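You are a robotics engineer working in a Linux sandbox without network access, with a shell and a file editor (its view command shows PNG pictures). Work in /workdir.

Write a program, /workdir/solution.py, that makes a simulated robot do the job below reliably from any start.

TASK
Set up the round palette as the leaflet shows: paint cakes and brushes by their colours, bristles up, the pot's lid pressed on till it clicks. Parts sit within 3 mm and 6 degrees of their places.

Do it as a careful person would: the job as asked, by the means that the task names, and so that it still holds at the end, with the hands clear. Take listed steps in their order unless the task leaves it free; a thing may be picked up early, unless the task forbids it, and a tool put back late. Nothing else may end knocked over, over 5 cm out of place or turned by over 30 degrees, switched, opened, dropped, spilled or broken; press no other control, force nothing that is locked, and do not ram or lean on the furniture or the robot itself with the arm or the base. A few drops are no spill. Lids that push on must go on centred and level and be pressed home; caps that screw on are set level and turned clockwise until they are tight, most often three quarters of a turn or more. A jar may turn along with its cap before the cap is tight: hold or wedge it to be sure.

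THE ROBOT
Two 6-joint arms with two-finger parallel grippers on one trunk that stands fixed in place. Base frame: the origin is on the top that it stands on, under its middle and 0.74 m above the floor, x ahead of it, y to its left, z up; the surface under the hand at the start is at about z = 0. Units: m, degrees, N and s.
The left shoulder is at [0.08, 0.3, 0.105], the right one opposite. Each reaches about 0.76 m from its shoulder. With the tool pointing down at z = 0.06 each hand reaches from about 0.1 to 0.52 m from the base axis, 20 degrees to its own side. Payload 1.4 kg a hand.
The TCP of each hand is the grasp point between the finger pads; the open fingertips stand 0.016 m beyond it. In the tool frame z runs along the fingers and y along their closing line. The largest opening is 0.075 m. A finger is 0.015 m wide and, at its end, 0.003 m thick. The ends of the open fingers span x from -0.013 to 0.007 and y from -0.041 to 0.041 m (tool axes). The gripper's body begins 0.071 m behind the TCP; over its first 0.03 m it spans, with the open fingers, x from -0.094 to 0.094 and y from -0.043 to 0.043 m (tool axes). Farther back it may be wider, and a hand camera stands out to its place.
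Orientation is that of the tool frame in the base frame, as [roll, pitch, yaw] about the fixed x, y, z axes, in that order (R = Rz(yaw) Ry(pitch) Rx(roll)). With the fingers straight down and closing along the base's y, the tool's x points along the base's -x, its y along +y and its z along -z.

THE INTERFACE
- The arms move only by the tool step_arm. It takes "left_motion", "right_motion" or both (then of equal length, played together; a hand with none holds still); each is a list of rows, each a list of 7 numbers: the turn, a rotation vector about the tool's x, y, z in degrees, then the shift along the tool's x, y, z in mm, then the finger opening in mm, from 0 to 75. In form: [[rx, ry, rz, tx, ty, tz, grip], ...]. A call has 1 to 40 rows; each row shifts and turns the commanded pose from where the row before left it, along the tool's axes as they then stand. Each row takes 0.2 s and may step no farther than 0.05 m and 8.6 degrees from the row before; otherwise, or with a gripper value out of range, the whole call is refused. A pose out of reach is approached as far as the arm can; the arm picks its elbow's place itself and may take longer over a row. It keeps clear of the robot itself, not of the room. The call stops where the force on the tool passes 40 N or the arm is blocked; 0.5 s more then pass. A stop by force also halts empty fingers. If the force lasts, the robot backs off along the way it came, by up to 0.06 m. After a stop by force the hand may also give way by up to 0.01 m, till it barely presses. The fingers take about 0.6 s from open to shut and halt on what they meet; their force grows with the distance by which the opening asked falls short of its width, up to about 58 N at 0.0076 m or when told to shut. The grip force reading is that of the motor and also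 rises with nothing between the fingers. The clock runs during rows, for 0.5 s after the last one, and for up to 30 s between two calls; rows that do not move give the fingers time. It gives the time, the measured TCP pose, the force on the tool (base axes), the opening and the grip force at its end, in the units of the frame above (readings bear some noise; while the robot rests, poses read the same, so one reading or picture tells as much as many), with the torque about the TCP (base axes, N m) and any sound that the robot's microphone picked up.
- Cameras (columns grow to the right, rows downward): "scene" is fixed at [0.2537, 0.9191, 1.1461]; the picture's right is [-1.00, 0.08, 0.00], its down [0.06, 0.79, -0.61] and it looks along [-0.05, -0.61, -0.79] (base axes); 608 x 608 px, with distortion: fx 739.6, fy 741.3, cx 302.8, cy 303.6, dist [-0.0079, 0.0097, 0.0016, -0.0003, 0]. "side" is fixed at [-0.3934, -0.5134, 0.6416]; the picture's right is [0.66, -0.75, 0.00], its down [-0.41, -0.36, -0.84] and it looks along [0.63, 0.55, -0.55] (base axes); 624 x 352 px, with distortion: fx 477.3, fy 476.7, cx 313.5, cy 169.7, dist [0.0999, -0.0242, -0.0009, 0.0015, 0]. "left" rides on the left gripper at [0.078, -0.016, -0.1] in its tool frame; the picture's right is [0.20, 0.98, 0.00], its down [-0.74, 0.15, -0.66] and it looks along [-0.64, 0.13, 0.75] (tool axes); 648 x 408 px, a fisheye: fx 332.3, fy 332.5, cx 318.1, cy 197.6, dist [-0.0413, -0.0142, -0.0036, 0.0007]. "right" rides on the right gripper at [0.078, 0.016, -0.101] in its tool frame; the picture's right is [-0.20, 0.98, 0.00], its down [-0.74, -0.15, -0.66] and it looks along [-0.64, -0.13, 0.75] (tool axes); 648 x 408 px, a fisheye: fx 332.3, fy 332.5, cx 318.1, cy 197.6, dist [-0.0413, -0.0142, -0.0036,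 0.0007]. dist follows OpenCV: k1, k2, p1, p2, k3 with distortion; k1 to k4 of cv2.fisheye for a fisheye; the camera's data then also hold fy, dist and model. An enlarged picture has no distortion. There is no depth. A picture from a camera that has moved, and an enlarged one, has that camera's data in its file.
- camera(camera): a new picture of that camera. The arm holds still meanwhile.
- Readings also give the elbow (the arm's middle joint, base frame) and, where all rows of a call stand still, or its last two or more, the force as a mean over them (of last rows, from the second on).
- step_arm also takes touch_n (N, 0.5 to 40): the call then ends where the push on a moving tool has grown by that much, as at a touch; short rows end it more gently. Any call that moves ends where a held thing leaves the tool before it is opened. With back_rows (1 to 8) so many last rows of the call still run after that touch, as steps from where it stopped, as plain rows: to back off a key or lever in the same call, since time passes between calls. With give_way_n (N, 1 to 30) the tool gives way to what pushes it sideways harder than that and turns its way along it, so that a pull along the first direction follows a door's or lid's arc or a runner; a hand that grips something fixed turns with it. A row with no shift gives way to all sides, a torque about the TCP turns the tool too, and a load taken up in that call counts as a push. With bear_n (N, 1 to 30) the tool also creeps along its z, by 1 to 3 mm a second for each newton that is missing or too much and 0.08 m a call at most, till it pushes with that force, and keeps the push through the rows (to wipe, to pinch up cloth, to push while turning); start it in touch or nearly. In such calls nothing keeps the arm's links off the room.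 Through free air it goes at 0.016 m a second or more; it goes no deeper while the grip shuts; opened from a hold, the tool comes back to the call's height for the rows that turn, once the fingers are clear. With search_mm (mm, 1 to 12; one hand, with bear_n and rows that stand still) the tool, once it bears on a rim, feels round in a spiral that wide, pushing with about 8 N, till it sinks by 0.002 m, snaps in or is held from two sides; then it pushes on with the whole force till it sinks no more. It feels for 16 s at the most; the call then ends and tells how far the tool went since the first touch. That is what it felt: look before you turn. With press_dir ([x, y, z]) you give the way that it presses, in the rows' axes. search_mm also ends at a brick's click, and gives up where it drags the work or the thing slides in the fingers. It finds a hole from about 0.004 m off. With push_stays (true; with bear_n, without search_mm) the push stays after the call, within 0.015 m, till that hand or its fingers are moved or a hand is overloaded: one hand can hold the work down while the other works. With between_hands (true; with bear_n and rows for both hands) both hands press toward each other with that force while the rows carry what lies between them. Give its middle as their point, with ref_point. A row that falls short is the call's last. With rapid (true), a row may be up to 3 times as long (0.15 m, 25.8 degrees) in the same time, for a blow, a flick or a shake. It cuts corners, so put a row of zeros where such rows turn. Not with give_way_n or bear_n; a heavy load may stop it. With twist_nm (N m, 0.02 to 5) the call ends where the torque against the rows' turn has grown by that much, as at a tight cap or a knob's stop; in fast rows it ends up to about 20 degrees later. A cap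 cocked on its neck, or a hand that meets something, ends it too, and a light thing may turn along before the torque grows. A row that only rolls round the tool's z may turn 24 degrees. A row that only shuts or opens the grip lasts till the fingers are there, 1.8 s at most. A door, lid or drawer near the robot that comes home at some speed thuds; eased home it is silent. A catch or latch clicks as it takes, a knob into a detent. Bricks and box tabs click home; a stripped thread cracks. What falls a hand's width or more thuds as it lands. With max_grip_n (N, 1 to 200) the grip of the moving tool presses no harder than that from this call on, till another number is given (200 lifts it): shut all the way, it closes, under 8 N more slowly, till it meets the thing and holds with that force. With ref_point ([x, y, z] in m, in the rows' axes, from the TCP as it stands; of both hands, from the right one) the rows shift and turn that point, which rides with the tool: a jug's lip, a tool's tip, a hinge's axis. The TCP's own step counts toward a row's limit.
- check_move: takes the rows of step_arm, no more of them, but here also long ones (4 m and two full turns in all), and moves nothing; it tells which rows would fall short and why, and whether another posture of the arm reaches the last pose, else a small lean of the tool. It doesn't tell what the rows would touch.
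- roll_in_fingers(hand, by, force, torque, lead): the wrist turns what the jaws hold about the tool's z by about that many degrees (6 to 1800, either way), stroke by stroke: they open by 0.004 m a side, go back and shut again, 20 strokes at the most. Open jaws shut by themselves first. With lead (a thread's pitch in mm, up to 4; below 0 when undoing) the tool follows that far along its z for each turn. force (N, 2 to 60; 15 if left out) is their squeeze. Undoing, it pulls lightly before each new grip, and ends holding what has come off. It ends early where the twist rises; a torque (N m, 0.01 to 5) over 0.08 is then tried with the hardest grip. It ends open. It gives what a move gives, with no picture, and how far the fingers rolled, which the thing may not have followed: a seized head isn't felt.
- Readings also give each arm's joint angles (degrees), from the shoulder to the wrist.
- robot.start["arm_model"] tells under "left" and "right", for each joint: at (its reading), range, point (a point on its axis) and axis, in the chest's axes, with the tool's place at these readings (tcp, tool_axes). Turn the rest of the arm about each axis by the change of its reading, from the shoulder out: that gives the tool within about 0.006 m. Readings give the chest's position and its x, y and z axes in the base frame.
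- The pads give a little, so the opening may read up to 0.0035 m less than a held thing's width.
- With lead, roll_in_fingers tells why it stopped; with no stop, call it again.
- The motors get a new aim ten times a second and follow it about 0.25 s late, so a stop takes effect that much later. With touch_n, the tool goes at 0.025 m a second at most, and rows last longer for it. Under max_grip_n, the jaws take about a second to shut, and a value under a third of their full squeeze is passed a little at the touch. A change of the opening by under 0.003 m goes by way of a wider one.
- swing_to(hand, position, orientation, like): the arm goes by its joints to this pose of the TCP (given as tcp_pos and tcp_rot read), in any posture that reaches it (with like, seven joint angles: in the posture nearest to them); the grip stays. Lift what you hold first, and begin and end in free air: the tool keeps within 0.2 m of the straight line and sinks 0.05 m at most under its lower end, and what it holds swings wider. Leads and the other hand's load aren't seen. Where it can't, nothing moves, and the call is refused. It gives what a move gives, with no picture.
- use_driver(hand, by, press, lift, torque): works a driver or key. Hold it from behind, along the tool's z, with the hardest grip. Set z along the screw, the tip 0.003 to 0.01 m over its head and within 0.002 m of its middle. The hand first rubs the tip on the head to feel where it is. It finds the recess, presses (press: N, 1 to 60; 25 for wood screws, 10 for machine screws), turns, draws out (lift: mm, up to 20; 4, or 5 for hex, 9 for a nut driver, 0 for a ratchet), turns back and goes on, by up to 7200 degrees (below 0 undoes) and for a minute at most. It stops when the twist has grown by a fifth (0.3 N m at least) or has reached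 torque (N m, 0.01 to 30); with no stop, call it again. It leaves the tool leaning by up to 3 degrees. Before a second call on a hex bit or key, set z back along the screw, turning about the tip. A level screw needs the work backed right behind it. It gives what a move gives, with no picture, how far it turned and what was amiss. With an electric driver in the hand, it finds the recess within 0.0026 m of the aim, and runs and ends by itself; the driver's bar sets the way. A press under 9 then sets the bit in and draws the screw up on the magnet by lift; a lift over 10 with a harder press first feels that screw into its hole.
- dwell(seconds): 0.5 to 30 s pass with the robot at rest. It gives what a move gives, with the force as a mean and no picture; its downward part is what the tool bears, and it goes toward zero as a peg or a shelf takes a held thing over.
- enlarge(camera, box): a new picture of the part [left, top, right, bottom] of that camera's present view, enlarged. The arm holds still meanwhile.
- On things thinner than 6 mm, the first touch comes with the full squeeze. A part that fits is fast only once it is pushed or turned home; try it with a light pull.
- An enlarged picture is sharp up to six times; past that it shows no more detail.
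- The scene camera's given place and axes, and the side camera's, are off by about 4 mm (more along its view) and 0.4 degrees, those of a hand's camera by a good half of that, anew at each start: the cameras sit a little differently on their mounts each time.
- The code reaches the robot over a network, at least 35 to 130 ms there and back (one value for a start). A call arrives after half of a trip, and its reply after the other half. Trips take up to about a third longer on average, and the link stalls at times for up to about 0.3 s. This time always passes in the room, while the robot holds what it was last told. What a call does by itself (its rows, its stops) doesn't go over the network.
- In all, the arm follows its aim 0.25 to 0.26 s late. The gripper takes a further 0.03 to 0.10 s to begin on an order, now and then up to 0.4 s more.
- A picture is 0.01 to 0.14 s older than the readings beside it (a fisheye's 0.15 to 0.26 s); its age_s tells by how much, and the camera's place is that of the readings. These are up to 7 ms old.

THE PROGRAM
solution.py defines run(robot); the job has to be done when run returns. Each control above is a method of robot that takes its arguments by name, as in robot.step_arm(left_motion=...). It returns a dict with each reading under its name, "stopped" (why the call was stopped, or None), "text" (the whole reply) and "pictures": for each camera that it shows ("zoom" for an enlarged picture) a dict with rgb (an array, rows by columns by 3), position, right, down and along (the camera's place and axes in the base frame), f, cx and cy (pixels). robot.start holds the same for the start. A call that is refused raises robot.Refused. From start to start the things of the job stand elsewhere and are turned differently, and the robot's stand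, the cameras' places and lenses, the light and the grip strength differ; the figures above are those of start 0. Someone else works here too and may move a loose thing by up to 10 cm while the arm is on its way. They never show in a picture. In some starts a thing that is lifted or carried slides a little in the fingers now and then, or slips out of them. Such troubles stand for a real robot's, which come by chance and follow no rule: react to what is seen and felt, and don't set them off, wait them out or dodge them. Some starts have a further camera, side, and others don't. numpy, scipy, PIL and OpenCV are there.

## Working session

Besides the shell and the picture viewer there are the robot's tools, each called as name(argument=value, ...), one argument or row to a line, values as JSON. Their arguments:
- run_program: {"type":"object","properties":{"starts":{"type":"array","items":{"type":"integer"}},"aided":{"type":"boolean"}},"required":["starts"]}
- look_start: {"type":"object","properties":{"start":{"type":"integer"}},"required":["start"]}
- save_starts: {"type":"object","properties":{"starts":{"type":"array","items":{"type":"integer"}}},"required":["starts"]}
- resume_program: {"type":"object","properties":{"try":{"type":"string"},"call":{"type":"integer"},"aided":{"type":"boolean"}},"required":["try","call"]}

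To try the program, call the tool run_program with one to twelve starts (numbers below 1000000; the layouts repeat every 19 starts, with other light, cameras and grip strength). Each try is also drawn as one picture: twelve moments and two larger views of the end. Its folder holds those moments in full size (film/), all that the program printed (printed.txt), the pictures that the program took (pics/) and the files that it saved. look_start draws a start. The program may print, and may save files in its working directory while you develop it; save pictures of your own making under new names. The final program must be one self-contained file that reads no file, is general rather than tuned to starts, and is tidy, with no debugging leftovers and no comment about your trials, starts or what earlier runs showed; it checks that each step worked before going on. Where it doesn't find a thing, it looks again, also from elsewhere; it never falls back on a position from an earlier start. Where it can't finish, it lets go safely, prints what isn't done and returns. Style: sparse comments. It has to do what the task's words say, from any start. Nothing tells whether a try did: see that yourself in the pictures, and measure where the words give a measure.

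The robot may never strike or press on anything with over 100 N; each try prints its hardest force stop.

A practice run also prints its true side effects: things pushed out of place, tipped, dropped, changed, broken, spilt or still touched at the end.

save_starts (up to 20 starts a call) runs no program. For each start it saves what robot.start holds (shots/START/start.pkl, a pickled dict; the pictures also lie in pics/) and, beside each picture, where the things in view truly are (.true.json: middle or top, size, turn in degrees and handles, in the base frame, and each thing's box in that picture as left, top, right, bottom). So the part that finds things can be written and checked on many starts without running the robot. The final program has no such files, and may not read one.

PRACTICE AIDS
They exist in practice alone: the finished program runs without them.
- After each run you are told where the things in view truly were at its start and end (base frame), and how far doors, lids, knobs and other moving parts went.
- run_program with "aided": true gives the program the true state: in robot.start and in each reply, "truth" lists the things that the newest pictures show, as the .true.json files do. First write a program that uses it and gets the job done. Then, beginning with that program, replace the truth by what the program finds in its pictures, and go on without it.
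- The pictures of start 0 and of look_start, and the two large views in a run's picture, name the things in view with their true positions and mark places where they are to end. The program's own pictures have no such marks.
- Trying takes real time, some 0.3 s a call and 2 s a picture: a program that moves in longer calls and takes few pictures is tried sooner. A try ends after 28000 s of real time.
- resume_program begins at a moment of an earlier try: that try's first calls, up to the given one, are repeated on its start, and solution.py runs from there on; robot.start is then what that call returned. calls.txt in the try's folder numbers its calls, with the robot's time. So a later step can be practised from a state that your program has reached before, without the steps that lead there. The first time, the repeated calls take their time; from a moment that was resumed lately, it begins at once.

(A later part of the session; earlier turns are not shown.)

```bash
cd /workdir && ls && wc -l src/* && cat build.sh && cat devwrap.py
```

```text
__pycache__
build.sh
dev.py
devwrap.py
ex1.py
ex2.py
mont.py
off.py
old
pics
pics.py
runs
shots
solution.py
src
start0
tl.py
v
  204 src/a_base.py
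  172 src/b_vision.py
  149 src/c_shapes.py
  259 src/d_arm.py
  140 src/e_room.py
  171 src/f_plan.py
  202 src/f_sight.py
  166 src/f_spot.py
  366 src/g_job.py
 1829 total
#!/bin/bash
# build.sh [final | extra.py ...]
cd /workdir
if [ "$1" = final ]; then cat src/*.py | grep -vE '^\s*dbg\(' > solution.py; else cat src/*.py "$@" devwrap.py > solution.py; fi
python3 -m py_compile solution.py && wc -l solution.py


# ---- development wrapper ----
import pickle as _pickle, traceback as _tb, time as _time
_LOG=open('dev.log','w')
def dbg(*a):
    with np.printoptions(precision=4,suppress=True,linewidth=200): print(*a,file=_LOG,flush=True)
def _lean(r):
    r=dict(r); r['pictures']={c:{k:v for k,v in p.items() if k!='rgb'} for c,p in (r.get('pictures') or {}).items()}; return r
class _Rec:
    def __init__(s,robot):
        s._r=robot; s.start=robot.start; s.Refused=robot.Refused; s.n=0; s.t=0; s.truth=robot.start.get('truth')
        s.f=open('rec.pkl','wb') if not hasattr(robot,'replay') else None
        if s.f: _pickle.dump(('start',None,_lean(robot.start)),s.f)
    def __getattr__(s,name):
        def call(**k):
            s.n+=1
            try: r=getattr(s._r,name)(**k)
            except s.Refused as e:
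                dbg('REFUSED',name,e)
                if s.f: _pickle.dump((name,k,str(e)),s.f); s.f.flush()
                raise
            if s.f: _pickle.dump((name,k,_lean(r)),s.f); s.f.flush()
            s.t=r.get('t',s.t)
            if r.get('truth'): s.truth=r['truth']
            if r.get('stopped'): dbg('STOPPED call',s.n,r['stopped'])
            if name=='step_arm' and any(w in r['text'] for w in('sound','click','thud','crack','out of reach','short')): dbg('TEXT call',s.n,[l for l in r['text'].split('\n') if not l.startswith(('left_','right_','t:','chest'))],r.get('sound'))
            return r
        return call
_run=run
def run(robot):
    global REC
    REC=_Rec(robot); t=_time.time()
    try: _run(REC)
    except Exception: dbg(_tb.format_exc()); print(_tb.format_exc()[-600:])
    print('calls',REC.n,'t',REC.t,'real %.0f'%(_time.time()-t),'cpu %.0f'%_time.process_time())
```

```bash
cd /workdir && cat src/a_base.py src/b_vision.py src/c_shapes.py
```

```text
"""Sets up the round palette: twelve paint cakes, the dish, the pot and its lid, and three brushes."""
import copy
import itertools

import cv2
import numpy as np
from scipy.optimize import least_squares
from scipy.spatial.transform import Rotation

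X, Y, Z = np.eye(3)
DOWN = np.diag([-1.0, 1.0, -1.0])


class Setback(Exception):
    """A step that did not work out and may be tried again."""


# Geometry

def length(v):
    return np.linalg.norm(v, axis=-1)


def unit(v):
    v = np.asarray(v, float)
    return v / np.maximum(length(v), 1e-12)[..., None]


def about(axis, degrees):
    """Turns about the x (0), y (1) or z (2) axis."""
    a = np.radians(degrees)
    R = np.zeros(np.shape(a) + (3, 3))
    i, j = (axis + 1) % 3, (axis + 2) % 3
    R[..., axis, axis] = 1
    R[..., i, i] = R[..., j, j] = np.cos(a)
    R[..., j, i], R[..., i, j] = np.sin(a), -np.sin(a)
    return R


def spin(vector):
    return cv2.Rodrigues(np.asarray(vector, float))[0]


def rotvec(R):
    return Rotation.from_matrix(R).as_rotvec()


def angle(a, b):
    return np.degrees(np.arccos(np.clip((unit(a) * unit(b)).sum(-1), -1, 1)))


def bearing(v):
    return np.degrees(np.arctan2(v[..., 1], v[..., 0]))


def heading(degrees):
    return about(2, degrees)[..., 0]


def align(a, b):
    """The shortest turn that takes direction a to direction b."""
    c = np.cross(a, b)
    if length(c) < 1e-9:
        c = np.cross(a, X if abs(a[0]) < 0.9 else Y)
    return spin(unit(c) * np.radians(angle(a, b)))


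def pose(p=(0, 0, 0), R=np.eye(3)):
    T = np.zeros(np.broadcast_shapes(np.shape(p)[:-1], np.shape(R)[:-2]) + (4, 4))
    T[..., :3, :3], T[..., :3, 3], T[..., 3, 3] = R, p, 1
    return T


def inv(T):
    R = np.swapaxes(T[..., :3, :3], -1, -2)
    return pose(-(R @ T[..., :3, 3:])[..., 0], R)


def apply(T, P):
    P = np.asarray(P, float)
    return P @ np.swapaxes(T[..., :3, :3], -1, -2) + (T[..., :3, 3] if P.ndim == 1 or T.ndim == 2 else T[..., None, :3, 3])


def shifted(T, d):
    return pose(T[..., :3, 3] + d, T[..., :3, :3])


def nudge(d, centre):
    """The motion that turns by d[3:] about centre and shifts by d[:3]."""
    R = spin(d[3:])
    return pose(centre - R @ centre + d[:3], R)


def motion(A, B, centre):
    """The nudge about centre that takes pose A to pose B."""
    D = B @ inv(A)
    return np.concatenate([apply(D, centre) - centre, rotvec(D[..., :3, :3])], -1)


def between(A, B, t):
    return nudge(t * motion(A, B, A[:3, 3]), A[:3, 3]) @ A


def apart(A, B):
    """The distance and the angle between two poses."""
    D = inv(A) @ B
    return length(D[..., :3, 3]), np.degrees(length(rotvec(D[..., :3, :3])))


def grid(*axes):
    return np.stack(np.meshgrid(*axes, indexing='ij'), -1).reshape(-1, len(axes))


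def ring(n):
    return heading(np.arange(n) * 360 / n)


def drum(T, radius, height, n=24):
    """Points round both ends of a cylinder."""
    return apply(T, np.concatenate([radius * ring(n), radius * ring(n) + height * Z]))


# Pictures

class View:
    """A picture with its lens and the best known pose of its camera."""

    def __init__(self, picture):
        self.rgb = np.asarray(picture['rgb'])
        self.size = np.array(self.rgb.shape[1::-1])
        self.f = np.array([picture['f'], picture.get('fy', picture['f'])])
        self.c = np.array([picture['cx'], picture['cy']])
        self.model = picture.get('model')
        self.dist = np.array(picture.get('dist', [0.0] * 5), float)
        axes = np.array([picture['right'], picture['down'], picture['along']], float).T
        self.T = pose(picture['position'], Rotation.from_matrix(axes).as_matrix())
        self.smooth = cv2.GaussianBlur(self.rgb.astype(np.float32), (0, 0), 0.8)
        self.free = np.zeros(self.rgb.shape[:2], np.uint8)
        self.free[2:-2, 2:-2] = 1
        if self.model == 'fisheye':
            black = (self.rgb.max(2) < 6).astype(np.uint8)
            black[:, self.size[0] // 8:-self.size[0] // 8] = 0
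            self.free[cv2.dilate(black, np.ones((9, 9), np.uint8)) > 0] = 0

    @property
    def eye(self):
        return self.T[:3, 3]

    def depth(self, P):
        return (P - self.eye) @ self.T[:3, 2]

    def project(self, P):
        q = (np.asarray(P, float) - self.eye) @ self.T[:3, :3]
        k = self.dist
        if self.model == 'fisheye':
            r = np.maximum(np.hypot(q[..., 0], q[..., 1]), 1e-9)
            t = np.arctan2(r, q[..., 2])
            s = np.minimum(t, 1.3) ** 2
            xy = q[..., :2] * (t * (1 + s * (k[0] + s * (k[1] + s * (k[2] + s * k[3])))) / r)[..., None]
        else:
            xy = q[..., :2] / np.maximum(q[..., 2:], 1e-3)
            if self.model:
                x, y = xy[..., 0], xy[..., 1]
                s = np.minimum(x * x + y * y, 1.0)
                g = 1 + s * (k[0] + s * (k[1] + s * k[4]))
                xy = np.stack([x * g + 2 * k[2] * x * y + k[3] * (s + 2 * x * x),
                               y * g + k[2] * (s + 2 * y * y) + 2 * k[3] * x * y], -1)
        return np.clip(xy * self.f + self.c, -9000, 9000)

    def rays(self, uv):
        xy = ((np.asarray(uv, float) - self.c) / self.f).reshape(-1, 1, 2)
        if self.model == 'fisheye':
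            xy = cv2.fisheye.undistortPoints(xy, np.eye(3), self.dist[:4])
        elif self.model:
            xy = cv2.undistortPoints(xy, np.eye(3), self.dist)
        d = np.concatenate([xy[:, 0], np.ones((len(xy), 1))], 1)
        return (unit(d) @ self.T[:3, :3].T).reshape(np.shape(uv)[:-1] + (3,))

    def on_level(self, uv, z):
        d = self.rays(uv)
        return self.eye + d * ((z - self.eye[2]) / np.minimum(d[..., 2:], -0.05))

    def sample(self, uv, image=None):
        image = self.smooth if image is None else image
        flat = np.asarray(uv, np.float32).reshape(-1, 2)
        out = np.zeros((len(flat),) + image.shape[2:], np.float32)
        for i in range(0, len(flat), 30000):
            out[i:i + 30000] = cv2.remap(image, flat[None, i:i + 30000], None, cv2.INTER_LINEAR,
                                         borderMode=cv2.BORDER_REPLICATE)[0]
        return out.reshape(np.shape(uv)[:-1] + image.shape[2:])

    def shows(self, P):
        """Which points are in the picture and not behind the robot."""
        i = np.rint(np.clip(self.project(P), 0, self.size - 1)).astype(int)
        return (self.free[i[..., 1], i[..., 0]] > 0) & (self.depth(P) > 0.01)

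    def blank(self, mask, P, margin=0):
        """Clears the convex outline of the points, and a margin in pixels round it, from a mask."""
        P = P[self.depth(P) > 0.005]
        if len(P) > 2:
            hull = cv2.convexHull(np.rint(self.project(P)).astype(np.int32))
            cv2.fillConvexPoly(mask, hull, 0)
            if margin:
                cv2.polylines(mask, [hull], True, 0, int(2 * margin))


# Colours

RING = 'pink red orange yellow white grey black brown green teal blue purple'.split()
TINTS = {
    'pink': (175, 110, 126), 'red': (151, 52, 47), 'orange': (186, 100, 44), 'yellow': (194, 159, 45),
    'white': (195, 192, 183), 'grey': (124, 124, 122), 'black': (47, 47, 46), 'brown': (96, 68, 51),
    'green': (65, 115, 55), 'teal': (50, 119, 116), 'blue': (54, 76, 131), 'purple': (87, 59, 110),
    'slate': (58, 76, 90), 'mint': (108, 136, 118),
    'plate': (177, 170, 155), 'board': (151, 130, 95), 'table': (106, 123, 103),
}


def tone(rgb):
    """Two chroma coordinates and log brightness."""
    c = np.asarray(rgb, np.float32) + 10
    total = c.sum(-1)
    return np.stack([(c[..., 0] - c[..., 1]) / total, (c[..., 0] + c[..., 1] - 2 * c[..., 2]) / (1.73 * total),
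                     np.log(total / 3)], -1)


def unlike(tones, tint):
    """The distance from a reference colour; shade counts for little."""
    ref = tone(TINTS[tint])
    d = tones - ref
    strength = np.hypot(*ref[:2])
    along = ref[:2] / max(strength, 1e-6)
    a = (d[..., 0] * along[0] + d[..., 1] * along[1]) / (0.02 + 0.17 * strength)
    b = (d[..., 1] * along[0] - d[..., 0] * along[1]) / (0.02 + 0.05 * strength)
    return np.sqrt(a * a + b * b + (d[..., 2] / np.where(d[..., 2] < 0, 0.4, 0.25)) ** 2)


# Fitting models to edges

class Edges:
    """Points on a model's edges with their tangents, outward ways, inner colours and weights, and its tubes."""

    def __init__(self):
        self.rows, self.tubes = [], []

    def add(self, P, tangent, out, tint, weight):
        if len(P):
            self.rows.append((P, tangent + 0 * P, out + 0 * P, np.full(len(P), tint, object), np.full(len(P), weight)))

    def line(self, a, b, out, tint, n, weight=1.0):
        a, b = np.array(a, float), np.array(b, float)
        self.add(a + np.outer((np.arange(n) + 0.5) / n, b - a), unit(b - a), np.asarray(out, float), tint, weight)

    def circle(self, c, radius, tint='', n=24, weight=1.0, facing=None):
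        radial = ring(n)
        if facing is not None:
            radial = radial[radial @ unit(facing * [1, 1, 0]) > 0.2]
        self.add(c + radius * radial, np.cross(Z, radial), radial, tint, weight)

    def outline(self, c, radius, height, eye, tint, n=48, weight=1.0, fillet=0.001, ends=(-1, 1)):
        """The silhouette of a cylinder with rounded edges that stands on c."""
        radial = ring(n)
        tangent = np.cross(Z, radial)
        for end in ends:
            P = c + (radius - fillet) * radial + Z * (height - fillet if end > 0 else fillet)
            m = unit(np.cross(tangent, P - eye))
            m *= np.sign((m * radial).sum(1))[:, None]
            keep = m[:, 2] * end > 0
            self.add((P + fillet * m)[keep], tangent[keep], m[keep], tint, weight)
        far = length((eye - c)[:2])
        count = min(30, int(height * n / (2 * np.pi * radius) * min(1.0, far / length(eye - c) + 0.1)))
        for side in (-1, 1) if far > radius and count else ():
            m = heading(bearing(eye - c) + side * np.degrees(np.arccos(radius / far)))
            self.line(c + radius * m, c + radius * m + height * Z, m, tint, count, weight)

    def placed(self, T):
        P, tangent, out, tint, weight = (np.concatenate(column) for column in zip(*self.rows))
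        return apply(T, P), tangent @ T[:3, :3].T, out @ T[:3, :3].T, tint, weight


def hidden(P, eye, tubes, margin=0.0008):
    """Which points lie behind one of the tubes (pose, inner radius, outer radius, height)."""
    out = np.zeros(len(P), bool)
    skip = 0.003 / length(eye - P)
    for T, inner, outer, height in tubes:
        A = (P - T[:3, 3]) @ T[:3, :3]
        D = (eye - P) @ T[:3, :3]
        rise = np.where(np.abs(D[:, 2]) < 1e-9, 1e-9, D[:, 2])
        ta, tb = -A[:, 2] / rise, (height - A[:, 2]) / rise
        t0, t1 = np.maximum(np.minimum(ta, tb), skip), np.minimum(np.maximum(ta, tb), 1)
        near = np.clip(-(A[:, :2] * D[:, :2]).sum(1) / ((D[:, :2] ** 2).sum(1) + 1e-12), t0, t1)
        r = [length(A[:, :2] + t[:, None] * D[:, :2]) for t in (near, t0, t1)]
        own = (np.abs(length(A[:, :2]) - (inner + outer) / 2) < (outer - inner) / 2 + 2e-4) \
            & (np.abs(A[:, 2] - height / 2) < height / 2 + 2e-4)
        m = np.where(own, -0.001, margin)
        out |= (t1 > t0) & (r[0] < outer + m) & (np.maximum(r[1], r[2]) > inner - m)
    return out


def expected_edges(view, model, T, tubes):
    edges = model(apply(inv(T), view.eye))
    P, tangent, out, tint, weight = edges.placed(T)
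    keep = view.shows(P)
    keep[keep] = ~hidden(P[keep], view.eye, list(tubes) + [(T @ own[0],) + own[1:] for own in edges.tubes])
    P, tangent, out = P[keep], tangent[keep], out[keep]
    uv = view.project(P)
    normal = unit(view.project(P + 1e-4 * tangent) - uv)[:, ::-1] * [1, -1]
    normal *= np.where(((view.project(P + 1e-4 * out) - uv) * normal).sum(1) < 0, -1, 1)[:, None]
    return P, uv, normal, tint[keep], weight[keep]


def find_edges(view, uv, normal, tint, reach):
    """How far along each normal the likeliest edge lies, and how clear it is."""
    s = np.arange(-reach - 2.5, reach + 2.6, 0.5)
    line = view.sample(uv[:, None] + s[None, :, None] * normal[:, None])
    slope = length(line[:, 6:-4] - line[:, 4:-6])
    s, strength, tones = s[5:-5], slope.copy(), tone(line)
    for name in set(tint) - {''}:
        k = tint == name
        d = unlike(tones[k], name)
        inside, outside = d[:, :-10], d[:, 10:]
        strength[k] *= np.clip(0.3 + 0.7 * (outside - inside), 0.02, 1) / (1 + (inside / 3.0) ** 4)
    peak = np.zeros_like(strength)
    peak[:, 1:-1] = strength[:, 1:-1] * (slope[:, 1:-1] >= slope[:, :-2]) * (slope[:, 1:-1] > slope[:, 2:])
    k = np.clip((np.sqrt(peak) * np.exp(-0.5 * (s / (0.9 * reach)) ** 2)).argmax(1), 1, len(s) - 2)
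    i = np.arange(len(uv))
    a, b, c = slope[i, k - 1], slope[i, k], slope[i, k + 1]
    return s[k] + 0.25 * np.clip((a - c) / np.minimum(a - 2 * b + c, -1e-6), -1, 1), np.clip((peak[i, k] - 1.5) / 6, 0, 1)


class Fit:
    """A fitted pose with the weight of the edges that bear it out, of those expected, and its covariance."""

    def __init__(self, T, count, total, spread):
        self.T, self.count, self.total, self.spread = T, count, total, spread
        self.share = count / max(total, 1.0)


def track(views, model, T, sigma, reaches, tubes=(), centre=(0, 0, 0), axes=None, prior=None, slack=1e-6):
    """Fits a model's pose to the edges in the views.

    sigma is how far its centre may shift along the axes (m) and it may turn about them (degrees) from the
    prior pose; slack is how far each camera may be off (m); reaches are the search widths (pixels).
    """
    prior = T if prior is None else prior
    centre = apply(prior, centre)
    scale = np.kron(np.eye(2), prior[:3, :3] if axes is None else axes) * np.r_[sigma[:3], np.radians(sigma[3:])]
    x = np.r_[np.linalg.solve(scale, motion(prior, T, centre)), np.zeros(2 * len(views))]
    for reach in reaches:
        T = nudge(scale @ x[:6], centre) @ prior
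        pivot = centre + (scale @ x[:6])[:3]
        steps = [nudge(column * 0.01, pivot) for column in scale.T]
        rows, errors, weights, total = [], [], [], 0.0
        for i, view in enumerate(views):
            P, uv, normal, tint, weight = expected_edges(view, model, T, tubes)
            if len(P):
                J = np.zeros((len(P), len(x)))
                J[:, :6] = np.stack([((view.project(apply(S, P)) - uv) * normal).sum(1) * 100 for S in steps], 1)
                give = slack * view.f[0] / length(pivot - view.eye)
                J[:, 6 + 2 * i:8 + 2 * i] = give * normal
                error, clear = find_edges(view, uv + give * x[6 + 2 * i:8 + 2 * i], normal, tint, reach)
                rows.append(J)
                errors.append(error)
                weights.append(weight * clear)
                total += weight.sum()
        if not rows:
            return Fit(T, 0.0, 0.0, scale @ scale.T)
        J, e, w = np.concatenate(rows), np.concatenate(errors), np.concatenate(weights)
        dx = np.zeros(len(x))
        for width in np.geomspace(reach, max(0.5, reach / 5), 6):
            k = w / (1 + ((e - J @ dx) / width) ** 2) ** 2
            H = J.T @ (J * k[:, None]) + np.eye(len(x))
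            dx = np.linalg.solve(H, J.T @ (k * e) - x)
        x = x + dx
    count = (w / (1 + ((e - J @ dx) / 0.9) ** 4)).sum()
    return Fit(nudge(scale @ x[:6], centre) @ prior, count, total, scale @ np.linalg.inv(H)[:6, :6] @ scale.T)


# The palette, the board and the parts

BOARD = np.array([0.163, 0.44, 0.012])
FLOOR = 0.024
WELLS = {name: 0.098 * heading(15 + 30 * i) for i, name in enumerate(RING)}
SOCKETS = {'red': np.array([-0.032, -0.052, 0]), 'yellow': np.array([0, -0.052, 0]), 'blue': np.array([0.032, -0.052, 0])}
POT_SEAT, DISH_SEAT = np.array([0.032, 0.014, 0]), np.array([-0.040, 0.014, 0])
SOCKET_HEIGHT = 0.036
PALETTE_TUBES = [(pose(c), 0.0155, 0.019, 0.006) for c in WELLS.values()] \
    + [(pose(c), 0.0, 0.0108, SOCKET_HEIGHT) for c in SOCKETS.values()] \
    + [(pose(POT_SEAT), 0.0255, 0.030, 0.010), (pose(DISH_SEAT), 0.0215, 0.026, 0.005)]


def palette_model(eye):
    edges = Edges()
    edges.outline(-0.012 * Z, 0.130, 0.012, eye, 'plate', 160, 0.5, 0.0015, (1,))
    for name, c in WELLS.items():
        weight = 0.4 if name == 'white' else 1.0
        edges.circle(c, 0.0064, name, 20, weight)
        edges.circle(c * 0.1224 / 0.098, 0.0042, name, 14, weight)
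    for name, c in SOCKETS.items():
        edges.outline(c, 0.0108, SOCKET_HEIGHT, eye, name, 28)
    edges.tubes = PALETTE_TUBES
    return edges


def board_model(eye):
    edges = Edges()
    corners = np.array([[1, 1, 0], [-1, 1, 0], [-1, -1, 0], [1, -1, 0]]) * BOARD
    for a, b in zip(corners, np.roll(corners, -1, 0)):
        out = unit(a + b)
        drop = BOARD[2] * Z if (eye - a) @ out > 0 else 0
        edges.line(a - drop, b - drop, out, 'board', int(length(b - a) / 0.012))
    return edges


class Part:
    """A loose round thing. Its pose has the origin in its underside and z along its axis.

    Its top has a hollow of radius bore. It belongs at seat on the palette, where it sinks by depth; the
    fingers hold it above the height hold.
    """
    slim = False

    def __init__(self, name, tint, radius, height, bore, seat, depth, hold):
        self.name, self.tint, self.radius, self.height, self.bore = name, tint, radius, height, bore
        self.seat, self.depth, self.hold = pose(seat), depth, hold
        self.painted = height
        self.T = self.last = None
        self.placed = self.sure = False

    def lose(self):
        self.last = self.centre * [1, 1, 0]
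        self.T, self.sure, self.placed = None, False, False

    @property
    def middle(self):
        return self.painted / 2 * Z

    @property
    def centre(self):
        return apply(self.T, self.middle)

    def posed(self, centre, axis):
        """The pose with this centre and axis, and x as far up as can be."""
        axis = unit(axis)
        y = unit(np.cross(axis, Z if abs(axis[2]) < 0.9999 else X))
        return pose(centre - self.painted / 2 * axis, np.stack([np.cross(y, axis), y, axis], 1))

    def drop(self, axis):
        """How far the centre lies above the lowest point."""
        return self.painted / 2 * abs(axis[2]) + self.radius * length(axis[:2])

    def hull(self, T=None, margin=0.0):
        return drum((self.T if T is None else T) @ pose(-margin * Z), self.radius + margin, self.height + 2 * margin)

    def skin(self, eye):
        """Points of its own colour that face the eye."""
        side = ring(16)[ring(16) @ unit(eye * [1, 1, 0] + 1e-9) > 0.5]
        P = [self.radius * side + t * self.painted * Z for t in np.linspace(0.2, 0.85, 7 if self.slim else 3)]
        if not self.slim and not 0 < eye[2] < self.height:
            P += [r * self.radius * ring(16) + (eye[2] > 0) * self.height * Z for r in (0.6, 0.75, 0.9)]
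        return np.concatenate(P)

    def model(self, eye):
        edges = Edges()
        edges.outline(0 * Z, self.radius, self.height, eye, self.tint)
        if not 0 < eye[2] < self.height:
            edges.circle((self.height - 0.0003 if eye[2] > 0 else 0.0003) * Z, self.radius - 0.0003, '', 48, 0.4, eye)
        return edges

    def hollow(self, eye):
        edges = Edges()
        edges.circle(self.height * Z, self.bore, '', 48, float(eye[2] > self.height))
        return edges

    def balls(self):
        n = max(2, int(self.height / 0.012) + 1)
        P = np.concatenate([self.radius * ring(10) + z * Z for z in np.linspace(0, self.height, n)])
        return np.c_[P, np.full(len(P), 0.001)]


class Vessel(Part):
    """A glossy open thing, known best by its rim."""

    def model(self, eye):
        edges = Edges()
        edges.outline(0 * Z, self.radius, self.height, eye, self.tint, 64, 0.6)
        if eye[2] > self.height:
            edges.circle((self.height - 0.0003) * Z, self.radius - 0.0003, '', 64, 0.6, eye)
            edges.circle((self.height - 0.0003) * Z, self.bore + 0.0003, '', 64, 0.6)
        return edges


class Brush(Part):
    slim = True

    def __init__(self, tint):
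        super().__init__(tint + ' brush', tint, 0.006, 0.150, 0.0, SOCKETS[tint], SOCKET_HEIGHT, 0.047)
        self.painted = 0.105

    def model(self, eye):
        edges = Edges()
        edges.outline(0 * Z, self.radius, 0.099, eye, self.tint, 16, 1.0, 0.0025, (-1,))
        edges.outline(0.107 * Z, 0.0049, 0.028, eye, '', 16, 0.7, 0.0, ())
        radial = ring(24)[ring(24) @ unit(eye * [1, 1, 0]) > 0.5]
        edges.add(0.0052 * radial + self.painted * Z, np.cross(Z, radial), Z, self.tint, 1.0)
        return edges

    def rails(self):
        """Boxes round the rails of the rack that it lies on."""
        return [(self.T, np.array([-0.02, -0.03, z - 0.005]), np.array([0.003, 0.03, z + 0.005])) for z in (0.031, 0.100)]

    def balls(self):
        z = np.linspace(self.radius, self.height - self.radius, 24)
        return np.c_[np.outer(z, Z), np.full(len(z), self.radius)]


def kit():
    """The parts, step by step as the leaflet has them."""
    def cakes(names):
        return [Part(name + ' cake', name, 0.015, 0.016, 0.0125, WELLS[name], 0.006, 0.007) for name in names.split()]
    return [cakes('pink red orange yellow'), cakes('green teal blue purple'), cakes('white grey black brown'),
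            [Vessel('dish', 'slate', 0.021, 0.018, 0.018, DISH_SEAT, 0.005, 0.0065),
             Vessel('pot', 'mint', 0.025, 0.056, 0.022, POT_SEAT, 0.010, 0.036)],
            [Part('lid', 'orange', 0.028, 0.013, 0.011, POT_SEAT + 0.046 * Z, 0.010, 0.0025)],
            [Brush(tint) for tint in ('blue', 'yellow', 'red')]]
```

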